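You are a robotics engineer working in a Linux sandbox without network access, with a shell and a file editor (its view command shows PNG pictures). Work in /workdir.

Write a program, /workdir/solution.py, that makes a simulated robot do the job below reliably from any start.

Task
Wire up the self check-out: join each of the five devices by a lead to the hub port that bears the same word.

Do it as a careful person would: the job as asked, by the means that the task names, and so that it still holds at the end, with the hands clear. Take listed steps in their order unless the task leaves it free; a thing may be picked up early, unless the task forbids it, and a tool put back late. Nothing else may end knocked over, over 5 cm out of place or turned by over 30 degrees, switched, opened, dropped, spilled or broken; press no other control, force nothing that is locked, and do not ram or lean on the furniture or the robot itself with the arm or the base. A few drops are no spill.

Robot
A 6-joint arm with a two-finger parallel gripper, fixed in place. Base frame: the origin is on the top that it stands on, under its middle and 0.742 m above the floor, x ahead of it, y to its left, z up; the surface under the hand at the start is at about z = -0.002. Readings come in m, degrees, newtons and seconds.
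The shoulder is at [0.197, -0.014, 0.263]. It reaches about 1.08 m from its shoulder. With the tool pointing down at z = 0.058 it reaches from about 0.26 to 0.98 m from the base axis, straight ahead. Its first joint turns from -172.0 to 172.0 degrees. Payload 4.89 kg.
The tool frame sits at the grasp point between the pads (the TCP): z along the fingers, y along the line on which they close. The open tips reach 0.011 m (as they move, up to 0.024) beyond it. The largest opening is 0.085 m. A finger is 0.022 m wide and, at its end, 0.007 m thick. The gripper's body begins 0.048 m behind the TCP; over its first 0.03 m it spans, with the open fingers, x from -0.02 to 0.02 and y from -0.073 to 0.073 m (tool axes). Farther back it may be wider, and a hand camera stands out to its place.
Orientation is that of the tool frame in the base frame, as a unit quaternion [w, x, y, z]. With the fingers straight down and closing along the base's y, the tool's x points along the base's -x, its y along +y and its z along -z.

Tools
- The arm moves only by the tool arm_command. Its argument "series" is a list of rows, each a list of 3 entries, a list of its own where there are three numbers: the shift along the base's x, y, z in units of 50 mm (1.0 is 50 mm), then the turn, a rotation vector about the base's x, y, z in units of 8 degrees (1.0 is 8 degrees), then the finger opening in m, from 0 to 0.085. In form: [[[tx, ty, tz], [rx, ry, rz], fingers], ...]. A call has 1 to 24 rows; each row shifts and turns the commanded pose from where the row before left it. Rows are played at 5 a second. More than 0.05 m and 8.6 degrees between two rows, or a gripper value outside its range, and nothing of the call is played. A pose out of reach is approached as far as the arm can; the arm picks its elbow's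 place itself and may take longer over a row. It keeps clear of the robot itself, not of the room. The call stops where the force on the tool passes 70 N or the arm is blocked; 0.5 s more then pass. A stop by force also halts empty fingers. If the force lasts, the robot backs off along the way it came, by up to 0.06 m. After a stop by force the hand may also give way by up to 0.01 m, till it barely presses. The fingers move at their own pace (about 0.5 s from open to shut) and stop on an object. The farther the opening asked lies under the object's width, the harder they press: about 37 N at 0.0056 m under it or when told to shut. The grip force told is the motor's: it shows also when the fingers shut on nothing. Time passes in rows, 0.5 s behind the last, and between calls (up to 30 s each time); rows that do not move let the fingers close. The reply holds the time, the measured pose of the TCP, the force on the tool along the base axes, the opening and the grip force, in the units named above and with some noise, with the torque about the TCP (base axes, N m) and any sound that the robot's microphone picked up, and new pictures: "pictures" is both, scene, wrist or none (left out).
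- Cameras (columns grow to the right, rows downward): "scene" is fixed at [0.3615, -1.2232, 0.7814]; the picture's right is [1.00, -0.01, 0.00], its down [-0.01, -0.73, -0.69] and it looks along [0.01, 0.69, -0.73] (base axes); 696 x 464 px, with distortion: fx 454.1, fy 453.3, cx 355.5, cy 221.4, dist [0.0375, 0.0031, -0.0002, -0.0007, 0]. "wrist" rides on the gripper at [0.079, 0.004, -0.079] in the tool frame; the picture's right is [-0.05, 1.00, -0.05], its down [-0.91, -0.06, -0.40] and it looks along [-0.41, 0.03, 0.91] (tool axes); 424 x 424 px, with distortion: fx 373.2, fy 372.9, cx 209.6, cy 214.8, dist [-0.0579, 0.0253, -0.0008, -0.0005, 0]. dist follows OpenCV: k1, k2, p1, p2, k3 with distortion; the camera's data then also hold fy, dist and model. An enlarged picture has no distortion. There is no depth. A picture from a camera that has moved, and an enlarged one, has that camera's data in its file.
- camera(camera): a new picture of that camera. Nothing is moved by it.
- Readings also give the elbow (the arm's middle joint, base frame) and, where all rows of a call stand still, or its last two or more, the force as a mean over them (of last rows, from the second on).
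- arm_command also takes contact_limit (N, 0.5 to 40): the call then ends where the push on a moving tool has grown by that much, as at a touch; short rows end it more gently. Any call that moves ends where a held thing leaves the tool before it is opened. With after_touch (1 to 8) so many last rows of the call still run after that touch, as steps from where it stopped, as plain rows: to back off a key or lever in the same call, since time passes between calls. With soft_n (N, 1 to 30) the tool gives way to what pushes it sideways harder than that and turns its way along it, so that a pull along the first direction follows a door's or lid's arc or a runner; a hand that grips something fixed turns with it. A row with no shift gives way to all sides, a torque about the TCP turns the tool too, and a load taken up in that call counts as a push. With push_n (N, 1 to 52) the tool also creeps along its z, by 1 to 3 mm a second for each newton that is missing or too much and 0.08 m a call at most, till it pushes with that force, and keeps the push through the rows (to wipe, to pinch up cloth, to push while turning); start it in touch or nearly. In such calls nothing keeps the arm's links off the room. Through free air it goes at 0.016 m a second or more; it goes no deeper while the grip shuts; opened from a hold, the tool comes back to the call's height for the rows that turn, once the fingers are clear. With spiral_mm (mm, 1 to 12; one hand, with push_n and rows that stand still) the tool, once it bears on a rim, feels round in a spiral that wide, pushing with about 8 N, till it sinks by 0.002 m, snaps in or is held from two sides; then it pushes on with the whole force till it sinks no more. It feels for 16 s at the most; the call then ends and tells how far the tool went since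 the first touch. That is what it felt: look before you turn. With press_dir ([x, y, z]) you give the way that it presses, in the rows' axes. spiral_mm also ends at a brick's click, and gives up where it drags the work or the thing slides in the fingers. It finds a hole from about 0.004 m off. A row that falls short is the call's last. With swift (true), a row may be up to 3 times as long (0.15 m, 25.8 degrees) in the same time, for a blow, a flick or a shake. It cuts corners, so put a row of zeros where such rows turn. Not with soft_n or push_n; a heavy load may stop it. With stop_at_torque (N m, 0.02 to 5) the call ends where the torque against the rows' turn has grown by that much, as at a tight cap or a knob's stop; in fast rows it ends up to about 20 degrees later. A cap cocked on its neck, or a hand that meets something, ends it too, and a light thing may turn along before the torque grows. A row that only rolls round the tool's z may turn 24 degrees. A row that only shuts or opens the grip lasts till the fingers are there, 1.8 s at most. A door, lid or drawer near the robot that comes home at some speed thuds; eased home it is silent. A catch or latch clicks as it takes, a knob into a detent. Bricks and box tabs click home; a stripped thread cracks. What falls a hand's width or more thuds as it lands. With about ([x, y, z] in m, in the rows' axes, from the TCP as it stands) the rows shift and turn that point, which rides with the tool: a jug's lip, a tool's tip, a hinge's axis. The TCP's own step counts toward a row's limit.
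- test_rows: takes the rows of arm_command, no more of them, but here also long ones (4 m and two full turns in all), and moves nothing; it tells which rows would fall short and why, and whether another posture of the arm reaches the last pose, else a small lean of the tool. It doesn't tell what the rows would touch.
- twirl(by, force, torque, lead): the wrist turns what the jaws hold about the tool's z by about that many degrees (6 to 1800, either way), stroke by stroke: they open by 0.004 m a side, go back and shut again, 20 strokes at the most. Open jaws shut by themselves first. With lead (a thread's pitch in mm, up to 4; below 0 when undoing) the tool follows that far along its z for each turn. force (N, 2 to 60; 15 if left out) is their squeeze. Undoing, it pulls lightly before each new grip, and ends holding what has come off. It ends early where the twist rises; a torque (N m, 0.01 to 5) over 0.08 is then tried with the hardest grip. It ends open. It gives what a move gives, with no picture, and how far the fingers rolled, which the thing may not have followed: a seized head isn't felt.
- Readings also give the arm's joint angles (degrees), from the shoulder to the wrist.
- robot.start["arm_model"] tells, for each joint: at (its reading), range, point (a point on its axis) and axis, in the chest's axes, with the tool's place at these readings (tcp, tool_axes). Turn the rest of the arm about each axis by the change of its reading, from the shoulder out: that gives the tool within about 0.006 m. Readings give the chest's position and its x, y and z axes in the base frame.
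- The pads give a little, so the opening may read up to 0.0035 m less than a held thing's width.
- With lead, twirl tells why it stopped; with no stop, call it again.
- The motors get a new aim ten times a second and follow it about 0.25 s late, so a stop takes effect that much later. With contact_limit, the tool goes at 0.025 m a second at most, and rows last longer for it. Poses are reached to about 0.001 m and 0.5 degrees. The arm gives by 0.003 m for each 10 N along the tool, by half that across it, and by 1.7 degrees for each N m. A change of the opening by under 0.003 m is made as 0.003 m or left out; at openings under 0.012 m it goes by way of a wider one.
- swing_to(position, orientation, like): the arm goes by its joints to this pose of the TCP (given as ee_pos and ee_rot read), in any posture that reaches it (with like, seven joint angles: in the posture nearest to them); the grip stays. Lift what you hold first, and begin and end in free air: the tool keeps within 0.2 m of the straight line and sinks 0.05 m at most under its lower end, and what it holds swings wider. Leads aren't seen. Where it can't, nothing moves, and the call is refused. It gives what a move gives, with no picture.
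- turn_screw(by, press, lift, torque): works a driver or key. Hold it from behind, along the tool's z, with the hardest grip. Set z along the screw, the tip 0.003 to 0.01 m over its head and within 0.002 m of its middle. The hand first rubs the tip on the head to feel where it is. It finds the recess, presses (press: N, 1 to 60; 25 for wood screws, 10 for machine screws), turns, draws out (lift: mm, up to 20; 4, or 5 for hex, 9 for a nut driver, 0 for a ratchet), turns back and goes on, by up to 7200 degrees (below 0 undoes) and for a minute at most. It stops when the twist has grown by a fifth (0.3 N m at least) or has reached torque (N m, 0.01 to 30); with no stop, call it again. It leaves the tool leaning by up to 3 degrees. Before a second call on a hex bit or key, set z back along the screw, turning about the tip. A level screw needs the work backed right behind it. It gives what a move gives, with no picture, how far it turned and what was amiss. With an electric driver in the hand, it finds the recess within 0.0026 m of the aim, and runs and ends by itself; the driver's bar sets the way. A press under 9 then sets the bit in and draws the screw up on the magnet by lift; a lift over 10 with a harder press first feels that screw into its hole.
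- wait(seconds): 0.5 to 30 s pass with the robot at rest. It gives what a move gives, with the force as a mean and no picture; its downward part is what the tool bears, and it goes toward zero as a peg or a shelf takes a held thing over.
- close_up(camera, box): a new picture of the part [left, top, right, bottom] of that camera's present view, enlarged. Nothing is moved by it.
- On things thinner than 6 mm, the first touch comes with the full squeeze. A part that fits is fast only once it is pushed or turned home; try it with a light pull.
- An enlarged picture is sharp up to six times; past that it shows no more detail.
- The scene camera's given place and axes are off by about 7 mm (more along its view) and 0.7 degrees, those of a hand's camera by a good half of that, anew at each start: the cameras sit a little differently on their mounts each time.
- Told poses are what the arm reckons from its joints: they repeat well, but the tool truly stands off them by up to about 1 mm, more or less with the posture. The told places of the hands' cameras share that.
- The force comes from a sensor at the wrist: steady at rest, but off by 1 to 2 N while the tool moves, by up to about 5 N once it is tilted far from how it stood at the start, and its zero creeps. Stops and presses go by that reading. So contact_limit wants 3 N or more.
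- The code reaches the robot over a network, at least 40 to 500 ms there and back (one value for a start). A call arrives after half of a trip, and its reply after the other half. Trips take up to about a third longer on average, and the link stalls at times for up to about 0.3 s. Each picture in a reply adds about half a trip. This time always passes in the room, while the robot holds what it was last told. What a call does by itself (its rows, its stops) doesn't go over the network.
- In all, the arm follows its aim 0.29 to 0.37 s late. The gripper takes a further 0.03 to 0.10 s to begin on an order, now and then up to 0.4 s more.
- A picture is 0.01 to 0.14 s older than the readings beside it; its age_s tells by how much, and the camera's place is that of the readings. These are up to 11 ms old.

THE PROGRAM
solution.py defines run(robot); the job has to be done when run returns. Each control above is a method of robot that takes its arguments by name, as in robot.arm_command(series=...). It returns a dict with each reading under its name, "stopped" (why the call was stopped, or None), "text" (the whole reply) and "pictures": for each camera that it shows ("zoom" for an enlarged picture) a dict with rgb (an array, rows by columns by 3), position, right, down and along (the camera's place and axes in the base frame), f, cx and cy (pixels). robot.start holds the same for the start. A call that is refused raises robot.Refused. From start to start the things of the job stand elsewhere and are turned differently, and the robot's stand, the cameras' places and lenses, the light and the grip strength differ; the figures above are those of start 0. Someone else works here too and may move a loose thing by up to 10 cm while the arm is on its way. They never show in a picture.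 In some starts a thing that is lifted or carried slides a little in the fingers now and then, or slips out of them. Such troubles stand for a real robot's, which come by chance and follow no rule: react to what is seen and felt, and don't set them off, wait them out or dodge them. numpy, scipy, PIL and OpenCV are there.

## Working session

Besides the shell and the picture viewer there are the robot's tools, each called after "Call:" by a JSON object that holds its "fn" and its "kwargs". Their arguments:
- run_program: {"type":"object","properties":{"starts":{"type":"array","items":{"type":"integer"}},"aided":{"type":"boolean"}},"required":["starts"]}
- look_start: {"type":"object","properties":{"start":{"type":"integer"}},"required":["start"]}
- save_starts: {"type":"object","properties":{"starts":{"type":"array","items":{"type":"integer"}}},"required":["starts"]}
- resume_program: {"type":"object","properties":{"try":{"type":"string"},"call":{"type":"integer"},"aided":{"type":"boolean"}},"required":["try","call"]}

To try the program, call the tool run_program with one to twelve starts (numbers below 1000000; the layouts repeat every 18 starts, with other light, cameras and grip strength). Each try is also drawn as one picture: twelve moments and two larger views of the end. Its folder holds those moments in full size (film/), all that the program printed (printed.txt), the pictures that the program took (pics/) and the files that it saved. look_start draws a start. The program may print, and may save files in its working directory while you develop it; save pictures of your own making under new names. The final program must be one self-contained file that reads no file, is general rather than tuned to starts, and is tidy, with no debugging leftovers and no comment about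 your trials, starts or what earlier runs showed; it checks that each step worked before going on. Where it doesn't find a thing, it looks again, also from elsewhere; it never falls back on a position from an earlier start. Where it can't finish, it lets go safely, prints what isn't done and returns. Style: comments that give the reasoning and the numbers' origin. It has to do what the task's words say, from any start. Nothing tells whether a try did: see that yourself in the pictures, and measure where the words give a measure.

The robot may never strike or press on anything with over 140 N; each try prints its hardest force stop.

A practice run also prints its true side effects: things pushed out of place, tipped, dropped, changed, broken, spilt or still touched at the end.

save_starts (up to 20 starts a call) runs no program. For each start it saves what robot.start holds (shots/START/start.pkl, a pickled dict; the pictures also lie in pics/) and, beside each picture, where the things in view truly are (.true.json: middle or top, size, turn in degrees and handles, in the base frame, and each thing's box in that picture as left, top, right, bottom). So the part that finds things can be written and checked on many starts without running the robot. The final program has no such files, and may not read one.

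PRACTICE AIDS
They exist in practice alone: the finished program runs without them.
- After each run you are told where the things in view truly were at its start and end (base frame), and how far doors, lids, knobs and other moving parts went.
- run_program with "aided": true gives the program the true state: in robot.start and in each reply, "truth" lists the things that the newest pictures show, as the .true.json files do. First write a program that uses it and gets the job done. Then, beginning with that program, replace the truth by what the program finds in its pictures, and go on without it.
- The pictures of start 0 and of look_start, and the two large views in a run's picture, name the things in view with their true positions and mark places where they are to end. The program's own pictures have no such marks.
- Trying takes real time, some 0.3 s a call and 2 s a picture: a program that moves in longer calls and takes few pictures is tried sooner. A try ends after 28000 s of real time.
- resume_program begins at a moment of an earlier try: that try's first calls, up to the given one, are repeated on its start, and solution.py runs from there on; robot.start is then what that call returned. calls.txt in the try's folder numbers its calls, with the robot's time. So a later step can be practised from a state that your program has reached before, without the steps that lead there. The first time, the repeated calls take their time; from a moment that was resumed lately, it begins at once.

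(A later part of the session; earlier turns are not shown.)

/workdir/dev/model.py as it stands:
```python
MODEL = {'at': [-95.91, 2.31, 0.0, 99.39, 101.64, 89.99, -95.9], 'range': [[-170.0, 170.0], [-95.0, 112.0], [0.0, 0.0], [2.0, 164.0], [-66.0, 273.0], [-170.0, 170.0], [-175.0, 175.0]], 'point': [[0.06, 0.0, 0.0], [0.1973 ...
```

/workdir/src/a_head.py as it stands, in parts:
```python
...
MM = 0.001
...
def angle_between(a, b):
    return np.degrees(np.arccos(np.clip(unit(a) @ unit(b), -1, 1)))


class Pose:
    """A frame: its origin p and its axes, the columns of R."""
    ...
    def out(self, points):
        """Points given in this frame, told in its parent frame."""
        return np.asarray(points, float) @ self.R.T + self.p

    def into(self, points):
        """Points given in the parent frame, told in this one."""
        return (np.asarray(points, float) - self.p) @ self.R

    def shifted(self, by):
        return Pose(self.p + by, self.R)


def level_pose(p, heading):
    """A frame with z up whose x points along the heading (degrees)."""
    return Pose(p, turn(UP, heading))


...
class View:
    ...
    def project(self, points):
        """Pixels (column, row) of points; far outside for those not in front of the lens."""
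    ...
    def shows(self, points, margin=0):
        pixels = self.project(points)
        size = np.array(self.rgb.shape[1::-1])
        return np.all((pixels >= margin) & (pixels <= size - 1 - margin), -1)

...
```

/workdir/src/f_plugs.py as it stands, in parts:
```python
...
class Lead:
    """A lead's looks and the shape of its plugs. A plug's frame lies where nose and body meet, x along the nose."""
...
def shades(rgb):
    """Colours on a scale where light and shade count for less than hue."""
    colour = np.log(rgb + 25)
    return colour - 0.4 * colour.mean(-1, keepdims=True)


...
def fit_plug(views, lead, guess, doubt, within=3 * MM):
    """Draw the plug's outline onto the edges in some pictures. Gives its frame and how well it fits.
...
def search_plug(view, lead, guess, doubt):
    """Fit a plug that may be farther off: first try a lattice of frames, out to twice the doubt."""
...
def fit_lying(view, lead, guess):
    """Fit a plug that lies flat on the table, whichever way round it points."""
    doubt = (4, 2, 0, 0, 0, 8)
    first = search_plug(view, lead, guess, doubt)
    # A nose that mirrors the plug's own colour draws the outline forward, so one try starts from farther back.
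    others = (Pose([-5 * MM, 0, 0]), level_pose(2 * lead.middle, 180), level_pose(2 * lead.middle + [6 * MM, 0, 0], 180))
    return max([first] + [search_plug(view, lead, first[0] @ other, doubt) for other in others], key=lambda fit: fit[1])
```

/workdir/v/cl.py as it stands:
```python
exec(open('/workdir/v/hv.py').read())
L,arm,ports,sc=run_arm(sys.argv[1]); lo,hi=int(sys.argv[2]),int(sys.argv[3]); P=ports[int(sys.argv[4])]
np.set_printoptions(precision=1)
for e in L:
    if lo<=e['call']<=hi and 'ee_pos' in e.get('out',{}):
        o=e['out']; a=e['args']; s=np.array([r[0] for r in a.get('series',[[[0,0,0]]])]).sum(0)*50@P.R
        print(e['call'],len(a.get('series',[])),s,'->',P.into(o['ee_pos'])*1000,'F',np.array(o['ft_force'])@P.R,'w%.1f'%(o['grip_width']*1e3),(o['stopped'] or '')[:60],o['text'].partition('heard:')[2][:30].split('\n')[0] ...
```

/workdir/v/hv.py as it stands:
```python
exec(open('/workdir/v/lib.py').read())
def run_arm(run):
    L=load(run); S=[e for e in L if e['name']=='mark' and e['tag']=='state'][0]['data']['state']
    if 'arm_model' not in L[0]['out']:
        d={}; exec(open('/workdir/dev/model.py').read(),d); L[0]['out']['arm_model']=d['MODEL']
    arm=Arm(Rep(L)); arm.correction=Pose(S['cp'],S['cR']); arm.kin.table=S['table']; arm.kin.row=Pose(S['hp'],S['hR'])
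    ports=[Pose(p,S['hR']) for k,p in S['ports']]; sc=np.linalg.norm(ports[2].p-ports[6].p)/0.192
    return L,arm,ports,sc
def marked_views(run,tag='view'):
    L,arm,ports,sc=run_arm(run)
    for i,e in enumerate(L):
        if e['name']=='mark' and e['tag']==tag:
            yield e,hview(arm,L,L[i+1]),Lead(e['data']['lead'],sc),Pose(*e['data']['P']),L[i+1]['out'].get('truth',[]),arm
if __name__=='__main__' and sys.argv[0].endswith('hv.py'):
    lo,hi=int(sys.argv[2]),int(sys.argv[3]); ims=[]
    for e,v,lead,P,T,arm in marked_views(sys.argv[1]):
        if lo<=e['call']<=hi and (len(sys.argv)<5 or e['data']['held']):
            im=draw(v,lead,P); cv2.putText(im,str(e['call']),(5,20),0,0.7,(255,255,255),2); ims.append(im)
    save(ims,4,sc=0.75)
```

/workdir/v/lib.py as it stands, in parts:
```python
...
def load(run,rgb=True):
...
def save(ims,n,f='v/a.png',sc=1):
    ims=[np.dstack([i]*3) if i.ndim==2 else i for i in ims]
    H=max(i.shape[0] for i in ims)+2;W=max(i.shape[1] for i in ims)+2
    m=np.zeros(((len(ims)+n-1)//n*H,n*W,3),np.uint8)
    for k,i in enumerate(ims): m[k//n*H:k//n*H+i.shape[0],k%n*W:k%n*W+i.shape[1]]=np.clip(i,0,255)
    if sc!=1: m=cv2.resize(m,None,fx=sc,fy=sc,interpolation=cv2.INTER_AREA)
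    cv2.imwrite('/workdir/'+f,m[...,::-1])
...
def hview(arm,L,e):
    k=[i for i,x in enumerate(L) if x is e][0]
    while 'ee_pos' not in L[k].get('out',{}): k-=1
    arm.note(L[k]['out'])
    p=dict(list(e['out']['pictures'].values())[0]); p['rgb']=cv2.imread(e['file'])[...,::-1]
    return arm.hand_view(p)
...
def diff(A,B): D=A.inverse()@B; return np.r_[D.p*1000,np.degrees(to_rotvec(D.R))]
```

View /workdir/v/a.png

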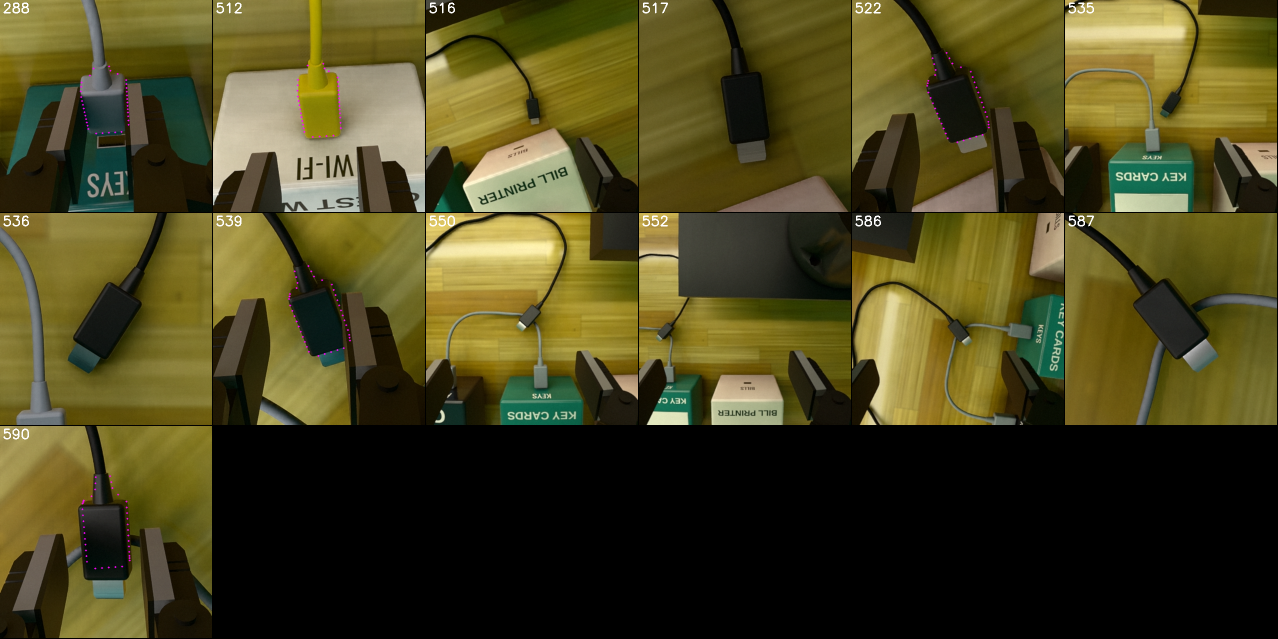

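```bash
cd /workdir && grep -n "spiral" dev/*.py | cut -c1-220; ls runs | tr '\n' ' '; grep -l spiral runs/*/calls.txt; grep -h "^  hand" runs/020_*/printed.txt | awk '{print}' | cut -c7-100 | head -70
```

```text
dev/e8.py:27:    o=arm.play([arm.pose]*2,push_n=18,press_dir=d.tolist(),spiral_mm=5); say('spiral',arm,o,port,G); print(o['clock']-robot.log[-2]['out']['clock'])
dev/e8.py:28:    tsay(robot,name,port); snap(arm,'spiral',(arm.pose@G.inverse()).out([-0.0145,0,0]))
002_start6 003_start6 004_start6 004_start9 005_start0 005_start10 005_start13 005_start15 005_start2 005_start6 005_start7 005_start9 006_start10 006_start8 007_start6 008_start6 009_start0 009_start1 009_start2 009_start3 009_start4 009_start5 009_start7 009_start8 009_start9 010_start10 010_start11 010_start12 010_start13 010_start14 010_start15 010_start16 010_start17 010_start6 011_start8 012_start8 014_start10 015_start10 016_start9 017_start9 018_start16 019_start18 019_start21 019_start22 019_start27 019_start28 019_start33 020_start18 020_start21 020_start22 020_start27 020_start28 020_start33  [-0.2  0.3  0.5 -0.  -2.7  0.1] q 0.82 w 15.1 T [ 0.6 -0.6 -0.9] y-0 t90
 [ 0.9 -0.1 -0.3 -0.   0.5 -0.3] q 0.92 w 18.7 T [ 0.5  1.1 -0.2] y0 t90
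 [-0.7 -0.1 -0.2  0.  -1.1  0. ] q 0.82 w 16.9 T [ 1.   0.8 -0.1] y-1 t90
 [-0.6  0.1  0.2  0.  -1.8 -0.1] q 0.84 w 16.9 T [ 1.2  0.4 -1. ] y-0 t90
 [-0.1  0.  -0.2 -0.   0.2  0. ] q 0.00 w 11.2 T [ 0.1  0.3 -1.2] y0 t90
 [-0.3  0.  -0.5 -0.   0.6  0. ] q 0.00 w 11.2 T [ 0.4  1.  -1. ] y-0 t90
 [-0.6 -0.  -0.5  0.  -0.  -0. ] q 0.90 w 15.1 T [ 1.1  0.5 -0.5] y-0 t90
 [-0.4  0.  -0.4 -0.   0.1  0. ] q 0.78 w 15.1 T [ 0.3  0.4 -1. ] y1 t90
 [-0.6  0.  -0.9  0.   1.1 -0. ] q 0.29 w 16.9 T [ 0.6  1.2 -0.7] y-0 t90
 [-0.8 -0.3 -0.8  0.   0.6  0.1] q 0.93 w 17.3 T [ 0.2  0.7 -0.8] y-0 t90
 [-0.8  0.  -0.7 -0.  -0.1  0. ] q 0.90 w 15.1 T [ 1.5 -0.2 -0.5] y-0 t90
 [-0.6 -0.3 -0.2  0.   0.1  0.1] q 0.89 w 15.1 T [-0.5  0.2 -0.4] y0 t90
 [ 1.2 -0.1 -0.1  0.   0.6 -0.2] q 0.90 w 19.2 T [-0.9  0.6  0.1] y0 t90
 [-0.4 -0.1 -0.5 -0.   0.7  0. ] q 0.86 w 11.6 T [-0.5 -0.3 -0.2] y0 t90
 [-0.3  0.3 -0.6  0.   0.7 -0.1] q 0.93 w 11.6 T [-1.4  0.8 -0.2] y0 t89
 [-0.5  0.5 -0.1 -0.  -1.3 -0.1] q 0.93 w 17.2 T [-0.3  0.8  0. ] y-0 t90
 [-0.3  0.1  0.1 -0.  -0.9 -0. ] q 0.63 w 17.2 T [-1.1  1.   0.1] y0 t90
 [ 0.3 -0.2  1.3 -0.  -3.   0.1] q 0.75 w 15.6 T [-2.1  0.   0.1] y-1 t93
 [-1.5 -0.3 -0.5 -0.  -1.2  0.1] q 0.94 w 15.6 T [ 0.2  0.6 -1. ] y-1 t93
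 [ 0.4  0.   0.5 -0.  -1.  -0.1] q 0.94 w 15.6 T [ 0.   0.4 -1.5] y-1 t92
 [-0.  -0.1 -0.  -0.  -0.2  0. ] q 0.93 w 15.6 T [ 0.8  0.8 -1. ] y-1 t91
 [-0.2  0.  -0.6 -0.   1.1 -0. ] q 0.94 w 15.6 T [ 0.8  0.1 -1.7] y-1 t89
 [-0.4  0.1 -0.5  0.   0.4 -0.1] q 0.93 w 17.2 T [-1.3  0.3  0.1] y0 t90
 [-0.5 -0.  -0.1  0.  -0.8 -0. ] q 0.94 w 15.1 T [-0.9  0.8  0.1] y-0 t90
 [-0.2 -0.  -0.1  0.  -0.3 -0. ] q 0.85 w 15.6 T [-0.4  0.5 -0.3] y0 t90
 [ 0.3 -0.1  0.1 -0.   0.3  0.1] q 0.71 w 16.7 T [-0.3  0.7 -0.2] y0 t90
 [-0.5  0.2 -0.2  0.  -0.7  0.1] q 0.76 w 19.5 T [ 0.6  0.7 -0.3] y0 t91
 [-0.3  0.  -0.  -0.  -0.6  0. ] q 0.92 w 14.9 T [ 0.1 -0.1  0. ] y-0 t90
 [-0.3 -0.   0.2  0.  -1.2 -0. ] q 0.91 w 14.9 T [-0.1  0.6  0.3] y-0 t90
 [-0.3 -0.3  0.1  0.  -1.1  0.1] q 0.93 w 16.7 T [ 0.1  0.3 -0.6] y0 t90
 [-0.3 -0.  -0.   0.  -0.7 -0. ] q 0.65 w 16.7 T [-0.1 -0.1 -0.7] y0 t90
 [-0.3 -0.1 -0.4 -0.   0.5  0.1] q 0.80 w 11.2 T [ 0.2  0.6 -0.4] y-0 t90
 [-0.2  0.  -0.1 -0.  -0.2  0. ] q 0.79 w 14.9 T [ 0.1  0.3 -0.4] y1 t90
 [-0.2 -0.  -0.3 -0.   0.4  0. ] q 0.91 w 11.2 T [ 0.3  0.1 -0.5] y-1 t90
 [ 0.1 -0.  -0.6  0.   2.2 -0. ] q 0.52 w 16.7 T [-1.5  0.6  0.8] y0 t87
 [-0.3  0.2 -0.   0.  -0.4 -0.1] q 0.88 w 14.9 T [ 0.9  0.1 -0.5] y-0 t90
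 [ 0.1  0.2  0.1  0.  -0.5 -0.1] q 0.87 w 11.2 T [0.3 0.3 0.2] y0 t90
 [-0.2 -0.2 -0.3 -0.   0.7  0.1] q 0.90 w 11.2 T [ 0.9  0.2 -0.7] y-0 t90
 [ 0.   0.   0.2 -0.  -0.7  0.2] q 0.94 w 17.3 T [-0.2 -0.   0. ] y1 t90
 [ 0.  -0.5  1.8  0.  -3.9  0.2] q 0.87 w 17.3 T [ 0.1  0.2 -1.6] y-0 t90
 [-0.   0.1  0.2 -0.  -0.7 -0. ] q 0.92 w 15.2 T [ 0.5  0.2 -0.7] y0 t90
 [-0.1 -0.2  0.1  0.   0.1  0.1] q 0.92 w 15.2 T [ 0.2 -0.3  0.1] y0 t90
 [-0.  -0.3  0.4  0.  -0.6  0.1] q 0.59 w 17.3 T [-0.1 -0.4 -0.5] y-0 t90
 [-0.1 -0.   0.2 -0.  -0.5  0. ] q 0.29 w 15.2 T [-0.4 -0.7  0. ] y1 t90
 [-0.6 -0.2 -0.3 -0.   0.2  0.1] q 0.84 w 15.2 T [-0.   0.5 -0.8] y-0 t90
 [ 0.   0.2  0.7  0.  -1.8 -0.1] q 0.64 w 16.6 T [-0.3  0.9  0. ] y1 t90
 [-0.1  0.  -0.1  0.   0.2 -0. ] q 0.88 w 11.2 T [-0.5 -0.  -0.5] y-0 t90
 [ 0.3  0.1  0.4 -0.  -0.3 -0. ] q 0.91 w 11.2 T [-0.7 -0.1 -0.2] y1 t89
 [ 0.2  0.3  0.8  0.  -1.1 -0.1] q 0.94 w 14.7 T [-1.1  0.3 -0.7] y-0 t90
 [ 0.3 -0.2  0.3 -0.  -0.8  0.1] q 0.86 w 14.7 T [-1.5 -0.4 -0.2] y-0 t90
 [-0.2  0.3  0.2 -0.  -0.2 -0.1] q 0.79 w 16.6 T [-1.1  0.2 -0.1] y1 t90
 [ 0.3  0.   0.3 -0.  -0.   0. ] q 0.90 w 14.7 T [-1.5  0.3 -0.4] y-0 t88
 [ 0.5  0.2  0.3  0.   0.4 -0.1] q 0.92 w 14.7 T [-0.7 -0.1 -0.9] y-0 t90
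 [ 0.2  0.   0.8 -0.  -1.1  0. ] q 0.64 w 16.6 T [-1.5  0.8 -0.1] y0 t90
 [ 0.9 -0.1  0.8  0.  -1.2  0.1] q 0.66 w 17.3 T [-1.2  0.2 -0.2] y1 t90
 [ 0.7 -0.   0.8  0.  -1.4  0.1] q 0.67 w 17.3 T [-1.4 -0.4  0.6] y1 t90
 [-0.3 -0.2 -0.9  0.   1.7 -0. ] q 0.96 w 16.6 T [-1.9  0.3  0.7] y1 t86
 [-0.7 -0.  -0.5  0.  -0.1 -0. ] q 0.91 w 15.6 T [ 0.1  0.4 -0.4] y0 t90
 [ 0.5 -0.2 -0.2  0.   0.5 -0.1] q 0.80 w 19.7 T [-0.4  0.8  0. ] y1 t91
 [-0.9 -0.4 -0.3  0.  -0.4  0.2] q 0.91 w 17.7 T [ 0.3  0.6 -0.4] y-1 t90
 [-0.8 -0.5 -0.3  0.  -0.5  0.2] q 0.81 w 17.7 T [ 0.2  0.9 -0.2] y0 t90
 [-0.5 -0.  -0.2  0.  -0.4 -0. ] q 0.94 w 15.6 T [-0.1  0.8 -0.7] y0 t90
 [-0.6 -0.  -0.4  0.  -0.2 -0. ] q 0.92 w 15.6 T [ 0.1  0.5 -0.9] y-0 t90
 [-0.2  0.1 -0.2  0.   0.2 -0.1] q 0.86 w 11.6 T [ 0.3  0.2 -0. ] y-1 t90
 [-0.3 -0.1 -0.4 -0.   0.6  0. ] q 0.90 w 11.9 T [ 0.2 -0.3 -0.6] y-0 t91
 [-0.8  0.  -0.7  0.  -0.2  0. ] q 0.94 w 15.6 T [ 0.1  0.4 -0.7] y-0 t90
 [-0.1  0.1 -0.1  0.  -0.1 -0. ] q 0.68 w 17.7 T [-0.1  0.1 -0.4] y0 t90
 [-0.8 -0.  -0.9  0.   1.5  0.1] q 0.78 w 17.7 T [-0.1  0.8 -0.7] y0 t90
```

```bash
cd /workdir && export OMP_NUM_THREADS=1 OPENBLAS_NUM_THREADS=1; python3 v/cl.py 020_start21 695 709 2; python3 v/cl.py 020_start28 442 448 2; python3 - <<'E'
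import pickle,glob,collections
import numpy as np
for f in sorted(glob.glob('/workdir/runs/020_*/log.pkl')):
    L=pickle.load(open(f,'rb'))
    print(f[-16:-8],[(e['call'],e['args'].get('contact_limit'),round(float(np.linalg.norm(e['out']['ft_force'])),1)) for e in L if e.get('out',{}).get('stopped')])
E
```

```text
696 20 [ -2.9  17.8 -51.5] -> [-36.6 -33.7  39.6] F [ 1.9 -0.9 -0.9] w20.7  
697 3 [  0.1  -0.2 -27.3] -> [-37.  -33.7  12.3] F [ 1.5 -0.9 -0.5] w20.7  
699 1 [  0.4  -0.2 -11. ] -> [-36.8 -34.5   1.7] F [ 1.2 -0.3 -0.7] w20.7  
700 1 [ 0.2  0.6 -0.4] -> [-36.8 -33.5   0.7] F [ 1.5 -0.9 -1.1] w20.7  
701 5 [  0.2  -0.5 -13.4] -> [-36.4 -34.2 -12.3] F [ 1.9 -0.2 -0.9] w20.7  
702 1 [0. 0. 0.] -> [-36.4 -34.2 -12.4] F [ 2.  -0.6 -1.1] w15.6  
703 13 [-29.3 -65.1  52. ] -> [-36.7 -34.2  13.6] F [ 1.2 -0.8 -1.1] w15.6 stopped in row 3: the force on the tool changed by as much a 
704 12 [-29. -65.  26.] -> [-36.6 -34.1  13.7] F [ 2.6 -0.7 -3.3] w15.6 stopped in row 2: the force on the tool changed by as much a 
705 12 [-29.1 -65.1  25.9] -> [-36.1 -34.   13.7] F [ 0.7 -2.4 -3.1] w15.6 stopped in row 2: the force on the tool changed by as much a 
706 1 [-2.2 -0.   0. ] -> [-37.7 -34.1  14.2] F [ 3.  -1.  -3.7] w15.6  
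707 6 [  0.   0. -26.] -> [-37.6 -34.  -11.3] F [ 2.  -0.8 -0.9] w15.6  
708 1 [0. 0. 0.] -> [-37.8 -33.9 -11.4] F [ 2.2 -0.7 -0.9] w25.2  
709 3 [ -8.8 -11.2  35.5] -> [-47.2 -46.   23.8] F [ 1.4 -0.7 -1.1] w25.2  
443 1 [  0.4  -0.3 -10.9] -> [-31.9 -33.8   2. ] F [-0.1  0.2  0. ] w22.1  
444 1 [ 0.6  0.6 -0.3] -> [-30.6 -33.3   1.8] F [-0.5 -0.3 -0.4] w22.1  
445 5 [ -0.7   0.1 -14.1] -> [-31.3 -33.1 -12.3] F [-0.5 -0.1  0. ] w22.1  
446 1 [0. 0. 0.] -> [-31.9 -33.1 -11.3] F [-3.  -0.5  1.8] w17.9  
447 11 [-43.5 -23.5  52. ] -> [-31.9 -32.9  -7.4] F [-0.6 -0.3 -0.1] w0.0 stopped in row 1: the force on the tool changed by as much a 
448 1 [0. 0. 0.] -> [-31.2 -32.9  -7.2] F [-0.6 -0.3  0. ] w26.9  
_start18 []
_start21 [(307, 4, 2.3), (703, 7, 1.8), (704, 7, 4.3), (705, 7, 4.0), (719, 4, 1.7), (732, 4, 1.8), (747, 7, 3.4), (748, 7, 3.9), (749, 7, 4.3), (763, 4, 1.7), (776, 4, 1.6), (779, 7, 1.7), (780, 7, 1.1), (781, 7, 2.2), (783, 5, 1.6), (795, 4, 1.7), (808, 4, 1.2)]
_start22 []
_start27 [(545, 5, 4.3)]
_start28 [(447, 7, 0.7)]
_start33 [(490, 5, 1.2), (505, 5, 1.0), (550, 5, 0.9), (565, 5, 1.0)]
```

```bash
cd /workdir && export OMP_NUM_THREADS=1 OPENBLAS_NUM_THREADS=1; cat > v/c1.py <<'E'
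exec(open('/workdir/v/hv.py').read())
ims=[]
for s in (18,21,22,27,28,33):
    L,arm,ports,sc=run_arm('020_start%d'%s)
    E=[e for e in L if 'pic' in e and e['tag']=='look' and e['name']=='camera']
    v=hview(arm,L,E[min(12,len(E)-1)])
    rgb=cv2.GaussianBlur(v.rgb,(0,0),1)
    c=np.linalg.norm(shades(rgb)-shades(cv2.medianBlur(rgb.astype(np.uint8),25).astype(np.float32)),axis=-1)
    ims+=[v.rgb,np.dstack([(c>0.12)*255,(c>0.2)*255,(c>0.3)*255])]
save(ims,6,sc=0.5)
E
python3 v/c1.py; cat > v/c2.py <<'E'
exec(open('/workdir/v/hv.py').read())
np.set_printoptions(precision=1)
L,arm,ports,sc=run_arm('020_start27'); lead=Lead('black',sc); row=arm.kin.row
for e in L:
    if 'pic' in e and e['tag']=='look' and 510<e['call']<590:
        v=hview(arm,L,e)
        T=[t for t in e['out'].get('truth',[]) if t['name']=='black plug' and t['centre'][2]<0.03]
        if T: t=T[0]
        P=level_pose(t['centre'],t['yaw']+90)@Pose([(lead.body+lead.relief-lead.nose)/2,0,0])
        if not v.shows(P.p,20): continue
        m=P.out(lead.middle); ray=m-v.pose.p; k=(row.p[2]+lead.height/2-m[2])/ray[2]
        F,q=fit_lying(v,lead,P.shifted(k*ray)); s='%d %s z%.0f flat %.2f'%(e['call'],e['name'],-k*ray[2]*1e3,q)
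        ray=F.out(lead.middle)-v.pose.p
        for h in (6,14,24):
            G,g=search_plug(v,lead,F.shifted(ray/ray[2]*h*MM),(2,1,0,0,0,2)); s+=' | %d %.2f'%(h,g)
            G,g=fit_plug([v],lead,G,(3,3,5,0,0,2),1*MM); s+=' >%.0f %.2f'%((row.into(G.p)[2]-lead.height/2)*1e3,g)
        print(s)
E
python3 v/c2.py
```

```text
516 camera z-1 flat 0.91 | 6 0.91 >-6 0.91 | 14 0.73 >13 0.76 | 24 0.62 >22 0.62
517 close_up z-1 flat 0.88 | 6 0.36 >-4 0.88 | 14 0.33 >13 0.35 | 24 0.39 >21 0.32
535 camera z-1 flat 0.90 | 6 0.83 >-6 0.90 | 14 0.68 >11 0.70 | 24 0.62 >25 0.61
536 close_up z-1 flat 0.82 | 6 0.37 >-3 0.81 | 14 0.42 >-3 0.82 | 24 0.38 >21 0.42
550 camera z13 flat 0.89 | 6 0.89 >5 0.89 | 14 0.89 >7 0.89 | 24 0.76 >19 0.83
552 camera z13 flat 0.88 | 6 0.88 >7 0.88 | 14 0.87 >12 0.87 | 24 0.88 >20 0.88
554 camera z13 flat 0.90 | 6 0.89 >4 0.89 | 14 0.87 >9 0.88 | 24 0.81 >21 0.85
555 close_up z13 flat 0.77 | 6 0.77 >6 0.77 | 14 0.72 >8 0.76 | 24 0.28 >23 0.29
557 camera z13 flat 0.87 | 6 0.88 >3 0.88 | 14 0.86 >8 0.87 | 24 0.73 >24 0.73
563 camera z13 flat 0.84 | 6 0.77 >4 0.79 | 14 0.81 >12 0.82 | 24 0.67 >22 0.74
564 close_up z13 flat 0.54 | 6 0.55 >8 0.45 | 14 0.83 >12 0.75 | 24 0.43 >23 0.44
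566 camera z13 flat 0.88 | 6 0.85 >5 0.85 | 14 0.86 >10 0.84 | 24 0.73 >19 0.84
576 camera z13 flat 0.88 | 6 0.88 >4 0.88 | 14 0.88 >7 0.87 | 24 0.68 >23 0.71
583 camera z13 flat 0.89 | 6 0.88 >7 0.73 | 14 0.68 >12 0.69 | 24 0.62 >20 0.64
584 close_up z13 flat 0.55 | 6 0.55 >10 0.52 | 14 0.54 >14 0.54 | 24 0.25 >19 0.27
586 camera z13 flat 0.89 | 6 0.90 >5 0.90 | 14 0.90 >6 0.90 | 24 0.74 >19 0.84
587 close_up z13 flat 0.70 | 6 0.74 >7 0.74 | 14 0.75 >9 0.73 | 24 0.33 >21 0.40
```

View /workdir/v/a.png

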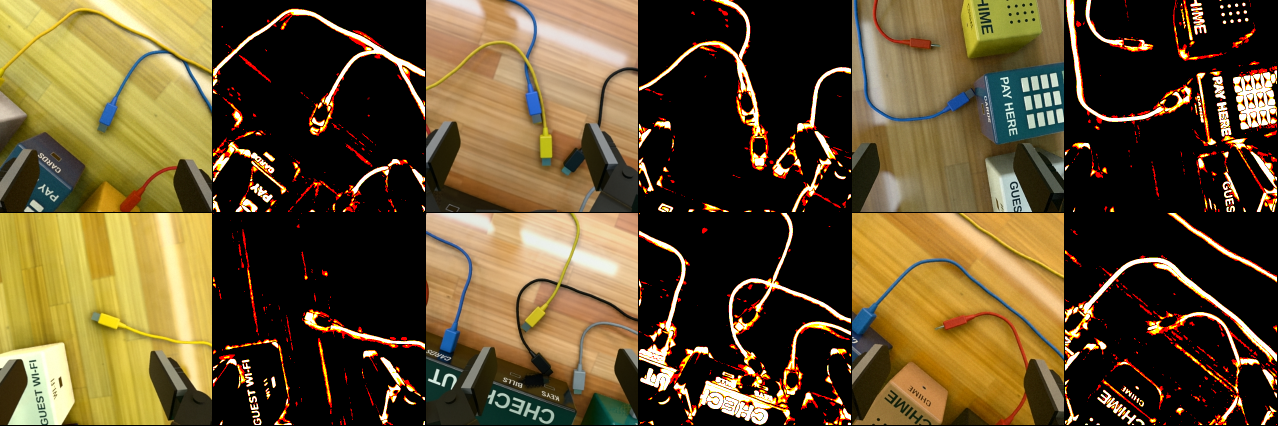

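```bash
cd /workdir && export OMP_NUM_THREADS=1 OPENBLAS_NUM_THREADS=1; cat > v/c3.py <<'E'
exec(open('/workdir/v/hv.py').read())
np.set_printoptions(precision=1)
for s in (18,21,22,27,28,33):
    L,arm,ports,sc=run_arm('020_start%d'%s); row=arm.kin.row; out=[]
    for i,e in enumerate(L):
        if e['name']=='mark' and e['tag']=='job':
            j=next(j for j in range(i,len(L)) if L[j]['name']=='mark' and L[j]['tag']=='view')
            lead=Lead(e['data']['lead'],sc); P=Pose(*L[j]['data']['P']); v2=hview(arm,L,L[j+1])
            tops=[hview(arm,L,x) for x in L[max(0,i-8):i] if 'pic' in x and x['name']=='close_up' and x['tag']=='look']
            v1=min(tops[::-1],key=lambda v:np.linalg.norm(v.project(P.out(lead.middle))-212)//40)
            t=min([t for t in L[j+1]['out']['truth'] if t['name']==lead.name+' plug'],key=lambda t:np.linalg.norm(t['centre']-P.p))
            ray=P.out(lead.middle)-v1.pose.p
            fits=[fit_plug([v1,v2],lead,P.shifted(ray/ray[2]*h*MM),(2,2,2,6,6,2),2*MM) for h in (0,4,8,12,16,20)]
            F,q=max(fits,key=lambda f:f[1]); d=diff(P,F)
            F0,q0=fit_plug([v1,v2],lead,P,(2,2,0,0,0,2),2*MM)
            h=(row.into(F.out(lead.middle))[2]-lead.height/2)*1e3
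            th=np.ptp(t['foot_top_z'])*1e3-lead.height*1e3
            if abs(h)>1.3 or abs(d[3:5]).max()>3.5 or th>1.2: print(s,e['call'],lead.name,'true +%.1f t%d'%(th,t['tilt']),'ang %.0f'%angle_between(ray,P.p-v2.pose.p),'h %.1f'%h,d[3:],'q %.2f %.2f'%(q0,q))
E
python3 v/c3.py
```

```text
18 232 grey true +0.9 t90 ang 50 h 0.0 [-2.8 -4.7 -0.3] q 0.74 0.79
18 308 red true +3.8 t90 ang 53 h 0.1 [ 1.1 -2.3  0.5] q 0.62 0.68
21 301 red true +2.6 t90 ang 56 h 0.5 [ 1.1 -0.4  0.1] q 0.72 0.72
21 344 grey true +-0.3 t90 ang 52 h 0.5 [-3.6 -5.8 -0.4] q 0.62 0.72
21 378 grey true +-0.3 t90 ang 50 h 0.5 [-0.4 -6.5  0.2] q 0.73 0.80
21 695 yellow true +2.7 t88 ang 60 h -0.0 [-0.1  0.7  0. ] q 0.83 0.84
21 713 yellow true +1.7 t89 ang 56 h -0.6 [-0.4 -0.9  0.4] q 0.85 0.85
21 726 yellow true +1.7 t89 ang 56 h -0.1 [-0.7  0.6 -0.1] q 0.85 0.85
21 739 yellow true +1.7 t89 ang 56 h 0.1 [-0.7  0.7 -0.1] q 0.84 0.84
21 757 yellow true +1.7 t89 ang 52 h -0.7 [-0.4 -0.2  0.1] q 0.83 0.84
21 770 yellow true +1.7 t89 ang 52 h -0.1 [-0.6  0.6 -0.1] q 0.84 0.85
21 789 yellow true +1.7 t89 ang 52 h -0.3 [-0.5  0.3 -0. ] q 0.84 0.84
21 802 yellow true +1.7 t89 ang 52 h -0.1 [-0.6  0.3  0. ] q 0.84 0.84
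22 306 grey true +1.0 t90 ang 48 h 0.8 [-0.1 -6.4  0.3] q 0.70 0.81
22 420 red true +2.9 t90 ang 51 h 3.3 [-6.9 -5.   0.6] q 0.76 0.68
22 455 black true +3.0 t86 ang 51 h 0.5 [ 0.9  3.2 -0. ] q 0.81 0.82
27 208 red true +2.7 t90 ang 51 h 1.0 [10.2  0.2  0.7] q 0.69 0.79
27 247 grey true +-0.2 t90 ang 54 h 0.8 [-0.9 -4.   0.2] q 0.82 0.83
27 409 black true +-0.2 t90 ang 50 h 1.2 [ 1.9 -4.9 -0.5] q 0.69 0.75
27 587 black true +7.8 t95 ang 20 h 13.5 [ 3.1 -3.2  0.4] q 0.55 0.73
27 634 black true +7.8 t95 ang 20 h 12.3 [ 1.6 -9.5 -0.3] q 0.52 0.69
28 130 grey true +1.0 t90 ang 50 h 1.5 [ 0.2 -4.8 -0.2] q 0.75 0.75
28 209 red true +2.9 t90 ang 51 h 0.9 [-2.9 -2.6 -0.4] q 0.74 0.79
28 366 yellow true +2.0 t88 ang 51 h 0.9 [ 0.8  1.4 -0.1] q 0.84 0.86
28 486 grey true +2.0 t90 ang 52 h 1.9 [ 0.9 -6.8 -0.4] q 0.57 0.75
33 190 grey true +0.5 t90 ang 48 h 3.4 [1.2 0.5 0.2] q 0.65 0.72
33 374 red true +1.4 t90 ang 52 h -0.3 [ 1.  -0.5 -0.1] q 0.82 0.82
33 414 yellow true +0.5 t90 ang 55 h 2.2 [-1.3 -3.9  0.1] q 0.63 0.67
33 448 black true +0.5 t90 ang 51 h 0.2 [ 0.1 -5.8  0.4] q 0.72 0.82
33 481 black true +0.5 t90 ang 10 h 1.8 [-0.6 -2.5  0.3] q 0.86 0.86
33 526 black true +0.5 t90 ang 23 h -1.4 [-0.1 -1.5  0.1] q 0.85 0.84
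33 541 black true +0.5 t90 ang 23 h -1.5 [0.6 0.2 0.1] q 0.85 0.85
33 571 black true +0.5 t90 ang 35 h -1.6 [0.2 0.6 0. ] q 0.67 0.86
```

```bash
cd /workdir && export OMP_NUM_THREADS=1 OPENBLAS_NUM_THREADS=1; grep -A1 'PRESS HOME' runs/020_start28/printed.txt; python3 v/cl.py 020_start28 598 622 2; cat src/c_hub.py src/d_cal.py src/e_ports.py
```

```text
  PRESS HOME
  push  -4.8:5 -4.7:8 -4.7:13 -4.2:15 -2.4:14 -0.3:12* -0.3:18 | yz [ 1. -2.]
598 1 [-5.3 -0.1  0.4] -> [-26.4  -0.3  26.4] F [-16.1   3.2  -0.4] w16.6  
599 1 [-2.8  0.6 -0. ] -> [-26.5  -0.3  26.2] F [-7.8  3.1 -3.9] w16.6  
600 1 [-1.3  0.6 -0.6] -> [-26.7  -0.3  26.1] F [-6.4  2.4 -0.6] w16.6  
601 1 [-1.1  0.5 -0.1] -> [-26.8  -0.1  26. ] F [-3.6  1.4 -2.1] w16.6  
602 1 [-0.6  0.3 -0.3] -> [-26.8  -0.   26. ] F [-2.6 -2.5 -2.4] w16.6  
603 1 [0. 0. 0.] -> [-26.7   1.1  27.1] F [-0.9 -0.3  0.2] w26.9  
604 1 [-27.8  -0.9  -9.6] -> [-54.1  -0.4  17.5] F [0.1 0.4 0.2] w26.9  
605 1 [-0.3  0.6 -0. ] -> [-54.   -0.4  17.5] F [0.  0.2 0.4] w26.9  
606 1 [0. 0. 0.] -> [-55.3   0.1  17.5] F [-0.  -0.3  0.3] w7.7  
607 2 [0. 0. 0.] -> [-55.3   0.1  17.5] F [-0.  -0.2  0.4] w7.7  
608 1 [ 1.5 -0.   0. ] -> [-52.9   0.4  17.4] F [0.  0.  0.1] w7.7  
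609 1 [ 1.5 -0.   0. ] -> [-52.4   0.2  17.2] F [-0.2  0.   0.3] w7.0  
610 1 [ 1.5 -0.   0. ] -> [-52.4   0.1  17.3] F [-5.5  0.1  1. ] w7.0  
611 1 [ 1.5 -0.   0. ] -> [-52.3   0.4  17.2] F [-8.4 -0.9  1.3] w7.0  
612 1 [ 1.5 -0.   0. ] -> [-52.2   0.7  16.8] F [-13.1  -0.5   1.5] w7.0  
613 1 [ 1.5 -0.   0. ] -> [-51.7   0.8  16.6] F [-15.3  -0.5   1.7] w7.0  
614 1 [ 1.5 -0.   0.1] -> [-49.8   0.6  16.5] F [-14.    0.7   0.2] w7.0  
615 1 [ 1.5 -0.   0. ] -> [-47.8   0.7  16.4] F [-12.4  -0.    0.3] w7.0   snap
616 1 [ 1.5 -0.   0. ] -> [-47.7   0.7  16.2] F [-17.7  -0.2   0.6] w7.0  
617 1 [-3.2  0.   0. ] -> [-47.7   0.2  16.6] F [-8.6  0.7 -0.1] w7.0  
618 1 [-1.5  0.2 -0.1] -> [-47.7   0.4  16.4] F [-5.  -1.3 -0.4] w7.0  
619 1 [-0.9 -0.2 -0.1] -> [-47.8   0.2  16.4] F [-2.6  0.6 -0.2] w7.0  
620 1 [-0.5  0.1 -0.1] -> [-47.9   0.1  16.5] F [-2.7  0.3 -0.1] w7.0  
621 1 [-0.5  0.1 -0.1] -> [-47.9   0.   16.8] F [-0.6 -0.5  0. ] w7.0  
622 1 [0. 0. 0.] -> [-47.7   0.3  17. ] F [-0.5  0.   0. ] w27.2  

# ---------------------------------------------------------------- finding the hub

HUB_DEPTH, HUB_LENGTH, HUB_HEIGHT = 0.10, 0.26, 0.07


def box_mean(image, heading, x_range, y_range, cell):
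    """For each cell of a map, its mean over a turned rectangle placed at that cell."""
    half = int(np.hypot(np.abs(x_range).max(), np.abs(y_range).max()) / cell) + 1
    x, y = np.mgrid[-half:half + 1, -half:half + 1] * cell
    c, s = np.cos(np.radians(heading)), np.sin(np.radians(heading))
    weight = 1.0
    for along, (low, high) in ((c * x + s * y, x_range), (c * y - s * x, y_range)):
        weight = weight * np.clip(np.minimum(along - low, high - along) / cell + 0.5, 0, 1)
    return cv2.filter2D(image, -1, (weight / weight.sum()).astype(np.float32))


def hub_guesses(view, around, radius, cell, headings):
    """Likely frames of the hub's front foot (x into the hub), the best first."""
    span = np.arange(-radius, radius, cell)
    floor = grid(Pose(around), span, span)
    reach = np.linalg.norm(floor, axis=-1)
    workspace = view.shows(floor) & (reach > 0.3) & (reach < 1.0)
    if not workspace.any():
        return []
    light = view.rgb.max(-1)
    wood = np.percentile(view.sample(floor, light)[workspace], 60)
    stroke = np.ones((int(0.02 / cell) | 1,) * 2)
    layers = [cv2.morphologyEx(view.sample(floor + z * UP, light), cv2.MORPH_OPEN, stroke)
              for z in np.linspace(0.005, HUB_HEIGHT - 0.005, 3)]
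    dark = np.clip(1.8 - 2 * np.max(layers, 0) / wood, 0, 1) * view.shows(floor)
    top = view.sample(floor + HUB_HEIGHT * UP, cv2.GaussianBlur(view.rgb.min(-1), (0, 0), 1))
    ground = cv2.morphologyEx(top, cv2.MORPH_OPEN, stroke)
    letters = np.clip(3 * (top - ground) / wood, 0, 1) * (ground < 0.7 * wood)
    half = HUB_LENGTH / 2
    scores = []
    for heading in headings:
        body = box_mean(dark, heading, (0, HUB_DEPTH), (-half, half), cell)
        before = box_mean(dark, heading, (-0.05, 0), (-half, half), cell)
        name = box_mean(letters, heading, (0.008, 0.032), (-0.8 * half, 0.8 * half), cell)
        blank = box_mean(letters, heading, (0.04, HUB_DEPTH), (-half, half), cell)
        faces_robot = floor @ turn(UP, heading)[:, 0] > 0
        scores.append(np.clip(body - before, 0, 1) * (name - blank) * workspace * faces_robot)
    best, which = np.max(scores, 0), np.argmax(scores, 0)
    guesses = []
    for _ in range(3):
        at = np.unravel_index(best.argmax(), best.shape)
        if best[at] < 0.05:
            break
        guesses.append(level_pose(floor[at], headings[which[at]]))
        best[np.linalg.norm(floor - floor[at], axis=-1) < 0.15] = 0
    return guesses



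def find_hub(arm):
    """Find the hub in the scene camera's picture and confirm it from above with the hand camera."""
    around = arm.pose.p * [1, 1, 0]
    for swing in (0, 30, -60):          # the arm itself may be what hides it
        if swing:
            arm.play(arm.kin.joint_way(arm.joints, arm.joints + [swing, 0, 0, 0, 0, 0]))
        for view in (arm.scene_picture, arm.picture):
            for guess in hub_guesses(view(), around, 0.6, 0.005, np.arange(0, 360, 4)):
                arm.kin.row = guess
                if arm.aim_camera(guess.out([0, 0, 0.03]), stations(guess, 0.42, 70)):
                    headings = heading_of(guess.R[:, 0]) + np.arange(-12, 12.1, 1.5)
                    for hub in hub_guesses(arm.picture(), guess.p, 0.25, 0.003, headings)[:1]:
                        arm.kin.row = hub
                        return
    raise Trouble("the hub is not to be seen")

# ---------------------------------------------------------------- calibrating the hand camera

def table_matches(arm, views, spot, cell):
    """Pixels at which two views show the same bit of wood grain, as (view, view, rays, rays)."""
    span = np.arange(-0.2, 0.2, cell)
    plane = grid(Pose([spot[0], spot[1], arm.kin.table]), span, span)
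    grains, usable = [], []
    for view in views:
        shade = np.log(view.sample(plane).sum(-1) + 30)
        grain = cv2.GaussianBlur(shade, (0, 0), 1) - cv2.GaussianBlur(shade, (0, 0), 8)
        grains.append((128 + 127 * np.tanh(grain / 0.08)).astype(np.uint8))
        seen = view.shows(plane) & (view.sample(plane, ndimage.maximum_filter(view.fingers, 45)) == 0)
        flat = ndimage.minimum_filter(np.abs(grain) < 0.2, 15)          # leads and plugs stand out more than wood
        usable.append(ndimage.minimum_filter(seen & (arm.kin.row.into(plane)[..., 0] < -0.01), 25) & flat)
    matches = []
    for a, b in itertools.combinations(range(len(views)), 2):
        first = cv2.goodFeaturesToTrack(grains[a], 80, 0.01, 12, blockSize=15,
                                        mask=(usable[a] & usable[b]).astype(np.uint8))
        if first is None:
            continue
        second = cv2.calcOpticalFlowPyrLK(grains[a], grains[b], first, None, winSize=(25, 25), maxLevel=2)[0]
        back = cv2.calcOpticalFlowPyrLK(grains[b], grains[a], second, None, winSize=(25, 25), maxLevel=2)[0]
        alike = [cv2.matchTemplate(cv2.getRectSubPix(grains[a], (25, 25), p[0].tolist()),
                                   cv2.getRectSubPix(grains[b], (25, 25), q[0].tolist()),
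                                   cv2.TM_CCOEFF_NORMED).item() > 0.8 for p, q in zip(first, second)]
        good = (np.linalg.norm(back - first, axis=-1)[:, 0] < 0.3) & alike
        if good.any():
            rays = [views[k].local_rays(views[k].project(plane[0, 0] + np.pad(at[good, 0, ::-1], ((0, 0), (0, 1))) * cell))
                    for k, at in ((a, first), (b, second))]
            # Wood grain fixes a match across its lines only, so each gets a weight by direction.
            slopes = np.array([np.reshape(np.gradient(cv2.getRectSubPix(grains[a], (25, 25), p.tolist()) / 1.0), (2, -1))
                               for p in first[good, 0]])
            strength, axes = np.linalg.eigh(slopes @ slopes.swapaxes(1, 2))
            matches.append((a, b, *rays, axes * (strength / strength[:, 1:])[:, None] ** 0.75))
    return matches


def fit_mount(arm, views, spot):
    """Find the camera's true place on the hand and the table's height; gives the median miss and the matches' count."""
    def unpack(x):
        return Pose(x[:3] * MM, from_rotvec(np.radians(x[3:6]))), x[6] * MM

    def misses(x):
        correction, table = unpack(x)
        cameras = [view.told @ correction for view in views]

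        def on_table(k, rays):
            rays = rays @ cameras[k].R.T
            return (cameras[k].p + rays * (table - cameras[k].p[2]) / rays[:, 2:])[:, :2]
        height = np.mean([camera.p[2] for camera in cameras]) - table
        return np.concatenate([np.einsum("ni,nij->nj", on_table(a, first) - on_table(b, second), weights).ravel()
                               for a, b, first, second, weights in matches]) / MM * 0.2 / height

    x = np.zeros(7)
    for cell in (0.0015, 0.001, 0.0007):
        matches = table_matches(arm, views, spot, cell)
        if not matches:
            return np.inf, 0
        x = optimize.least_squares(misses, x, loss="soft_l1", f_scale=0.1).x
        arm.correction, arm.kin.table = unpack(x)
        for view in views:
            view.pose = view.told @ arm.correction
    left = np.abs(misses(x))
    return np.median(left), len(left) // 2



def calibrate(arm):
    """The told place of the hand camera is some millimetres off, too much for a port, and heights differ.

    Both follow from pictures of the same wood grain, taken from several sides and with the camera rolled.
    """
    row, views = arm.kin.row, []
    #         x      y     distance, elevation, bearing, roll
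    looks = ((0.0, 0.0, 0.3, 85, 0, 0), (0.06, 0.07, 0.2, 60, 0, -50), (-0.04, 0.07, 0.2, 60, 90, -100),
             (-0.02, -0.07, 0.2, 85, 0, -100), (-0.05, 0.0, 0.2, 60, 180, -40), (0.0, -0.08, 0.2, 60, -90, 30),
             (0.0, 0.08, 0.2, 85, 0, 100), (0.06, -0.06, 0.2, 60, 0, 100))
    for ahead in (-0.2, -0.16):
        for x, y, distance, elevation, bearing, roll in looks:
            if arm.aim_camera(row.out([ahead + x, y, 0]), stations(row, distance, elevation, bearing),
                              roll * np.array([1, 0.8, 0.6, 0.4])):
                views.append(arm.picture())
        miss, count = fit_mount(arm, views, row.out([ahead, 0, 0]))
        if miss < 0.4 and count > 150:
            row.p[2] = arm.kin.table
            return
    raise Trouble("the hand camera's pictures of the table do not agree")

# ---------------------------------------------------------------- finding the ports

PORT_HEIGHT = 0.038
PORT_SIZES = {"usb": (12.3 * MM, 5.0 * MM), "network": (12.0 * MM, 8.4 * MM), "jack": (4.0 * MM, 4.0 * MM)}


def port_outline(kind, size):
    """Stretches of a port's rim: for each, points (z, y) on it and their outward normals."""
    half = np.array(PORT_SIZES[kind][::-1]) * size / 2
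    if kind == "jack":
        angles = np.radians(np.arange(0, 360, 15)).reshape(8, 3)
        normals = np.stack([np.sin(angles), np.cos(angles)], -1)
        return normals * half, normals
    sides = np.repeat([(1, 0), (0, 1), (-1, 0), (0, -1)], 2, 0)[:, None]
    along = np.tile([[0.15, 0.45, 0.75], [-0.15, -0.45, -0.75]], (4, 1))[..., None]
    return (sides + along * sides[..., ::-1]) * half, sides * np.ones_like(along)


def ports_in(view, face, half_width, half_height, cell, kinds=tuple(PORT_SIZES)):
    """Ports round the origin of an upright face: (kind, point), the plainest first.

    On light and dark housings alike, a port is dark all over and has a lighter rim all round.
    """
    plane = grid(face, np.arange(-half_height, half_height, cell), np.arange(-half_width, half_width, cell), (2, 1))
    shade = cv2.GaussianBlur(np.log(view.sample(plane).mean(-1) + 15), (0, 0), 0.12 * MM / cell)
    seen = ndimage.minimum_filter(view.shows(plane), int(0.014 / cell), mode="constant")

    def moved(image, by):
        return cv2.warpAffine(image, np.array([[1, 0, -by[1] / cell], [0, 1, -by[0] / cell]]), image.shape[::-1])

    scores, forms = [], list(itertools.product(kinds, (0.9, 0.95, 1, 1.05, 1.1)))
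    for kind, size in forms:
        points, normals = port_outline(kind, size)
        rim, inner = (np.array([np.mean([moved(shade, at) for at in stretch], 0) for stretch in points + normals * out])
                      for out in (0.25 * MM, -0.5 * MM))
        core = np.ones((np.array(PORT_SIZES[kind][::-1]) * 0.55 / cell).astype(int) | 1)
        contrast = rim - np.maximum(inner, cv2.dilate(shade, core))
        scores.append(np.minimum(contrast.mean(0), 1.5 * contrast.min(0)) * seen)
    best, which = np.max(scores, 0), np.argmax(scores, 0)
    found = []
    while best.max() > 0.25:
        at = np.unravel_index(best.argmax(), best.shape)
        apart = np.linalg.norm(plane - plane[at], axis=-1)
        weight = np.maximum(best - 0.7 * best[at], 0) * (apart < 1 * MM)
        found.append((forms[which[at]][0], np.average(plane.reshape(-1, 3), 0, weight.ravel())))
        best[:, apart[at[0]] < 0.022] = 0      # letters of the word above it may look like a small port
    return found


def crossing(sightings):
    """The point nearest to some lines of sight (eye, point), and by how much each one misses it."""
    eyes, points = np.array(sightings).swapaxes(0, 1)
    rays = unit(points - eyes)
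    across = np.eye(3) - rays[:, :, None] * rays[:, None]
    middle = np.linalg.solve(across.sum(0) + 1e-6 * np.eye(3), np.einsum("nij,nj->i", across, eyes) + 1e-6 * points[-1])
    return middle, np.linalg.norm(np.einsum("nij,nj->ni", across, middle - eyes), axis=1)


class Port:
    """A port's kind and middle, with the pictures and lines of sight that they come from."""

    def __init__(self, kind, point):
        self.kind, self.p = kind, point
        self.sightings, self.views = [], []
        self.sure = False

    def sight(self, arm):
        """Look at it enlarged from where the camera is, and cross that line of sight with the earlier ones."""
        view = arm.close_up(self.p + 0.008 * UP, 0.075)
        found = ports_in(view, Pose(self.p, arm.kin.row.R), 0.02, 0.012, 0.2 * MM, [self.kind])
        if found:
            self.sightings.append((view.pose.p, found[0][1]))
            self.views.append(view)
            self.p = crossing(self.sightings)[0]
        return bool(found)

    def measure(self, arm):
        """Sight it from both sides, till three lines of sight meet within a millimetre."""
        for elevation, bearing in ((45, -25), (45, 25), (62, 0), (30, 0), (55, 45), (55, -45)):
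            if arm.aim_camera(self.p, stations(arm.kin.row, 0.2, elevation, bearing), (150, 180, 210)):
                self.sight(arm)
            if len(self.sightings) >= 3 and bearing >= 0:
                self.p, misses = crossing(self.sightings)
                self.sure = misses.max() < 1 * MM
                if self.sure:
                    return
                if len(misses) > 3:
                    del self.sightings[misses.argmax()], self.views[misses.argmax()]


def in_line(ports, row, within):
    """The largest set of these ports that lie on one level line."""
    local = row.into(np.reshape([port.p for port in ports], (-1, 3)))
    best = []
    for a, b in itertools.combinations(local, 2):
        off = np.linalg.norm(np.cross(local - a, unit((b - a) * [1, 1, 0])), axis=1)
        best = max(best, [port for port, by in zip(ports, off) if by < within], key=len)
    return best


def survey_ports(arm):
    """The ten ports from left to right. The row's frame is set anew from them."""
    ports = []
    for distance, elevation, count in ((0.24, 40, 9), (0.2, 52, 12), (0.2, 30, 14)):
        row = arm.kin.row
        for y in np.linspace(0.5, -0.5, count) * np.sign(row.into(arm.pose.p)[1]):
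            spot = row.out([0, y, PORT_HEIGHT])
            if not arm.aim_camera(spot, stations(row, distance, elevation)):
                continue
            for kind, point in ports_in(arm.close_up(spot, 0.18), Pose(spot, row.R), 0.09, 0.035, 0.3 * MM):
                if all(abs(row.into(point)[1] - row.into(port.p)[1]) > 0.025 for port in ports):
                    ports.append(Port(kind, point))
            for port in ports[:]:
                if not port.sure and abs(row.into(port.p)[1] - y) < 0.2 and arm.lens.shows(port.p, 25):
                    if not port.sight(arm) and not port.sightings:
                        ports.remove(port)
        for port in ports[::-1]:
            if not port.sure:
                port.measure(arm)
        ports = in_line([port for port in ports if port.sure], row, 4 * MM)
        ports.sort(key=lambda port: -row.into(port.p)[1])
        if len(ports) >= 5:
            x, y, _ = row.into([port.p for port in ports]).T
            slope, ahead = np.polyfit(y, x, 1)
            arm.kin.row = row @ level_pose([ahead, 0, 0], -np.degrees(np.arctan(slope)))
        if len(ports) == 10:
            return ports
    raise Trouble(f"found {len(ports)} ports in place of ten")


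# ---------------------------------------------------------------- reading the words

def word_pictures(port, row):
    """The word over a port, seen square on, from its last few pictures. It stands 19 mm over the port's middle."""
    cell = 0.2 * MM
    plane = grid(Pose(port.p, row.R), np.arange(0.009, 0.028, cell), np.arange(-0.023, 0.023, cell), (2, 1))
    shades = [np.log(view.sample(plane).mean(-1) + 15) for view in port.views[-3:]]
    return [cv2.GaussianBlur(shade, (0, 0), 1.5) - cv2.GaussianBlur(shade, (0, 0), 8) for shade in shades]


def same_word(first, second, row):
    """How alike the words over two ports look, 0 to 1, be they light on dark or dark on light."""
    def alike(a, b):
        return max(np.abs(cv2.matchTemplate(a, cv2.resize(b[12:-12, 15:-15], None, fx=size, fy=size),
                                            cv2.TM_CCOEFF_NORMED)).max() for size in (0.95, 1, 1.05))
    return np.median([alike(a, b) for a, b in itertools.product(word_pictures(first, row), word_pictures(second, row))])


def pair_ports(ports, row):
    """Pairs of a hub port and the device's port that has the same kind and word."""
    by_distance = sorted(ports, key=lambda port: abs(row.into(port.p)[1]))
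    on_hub, on_devices = by_distance[:5], by_distance[5:]
    alike = np.array([[same_word(a, b, row) if a.kind == b.kind else 0 for b in on_devices] for a in on_hub])
    chosen = optimize.linear_sum_assignment(alike, maximize=True)
    if alike[chosen].min() == 0:
        raise Trouble("the hub's ports and the devices' do not pair up")
    return [(on_hub[a], on_devices[b]) for a, b in zip(*chosen)]


def housings(pairs, row):
    """Boxes round the hub and round each device, from the places of their ports. No device is over 0.11 m wide."""
    on_hub, on_devices = row.into([[port.p for port in pair] for pair in pairs])[..., 1].T
    hub = ((0, on_hub.min() - 0.04, -1), (0.2, on_hub.max() + 0.04, 1.06 * HUB_HEIGHT))
    return [hub] + [box for y in on_devices for box in device_boxes(y - 0.055, y + 0.055)]
```

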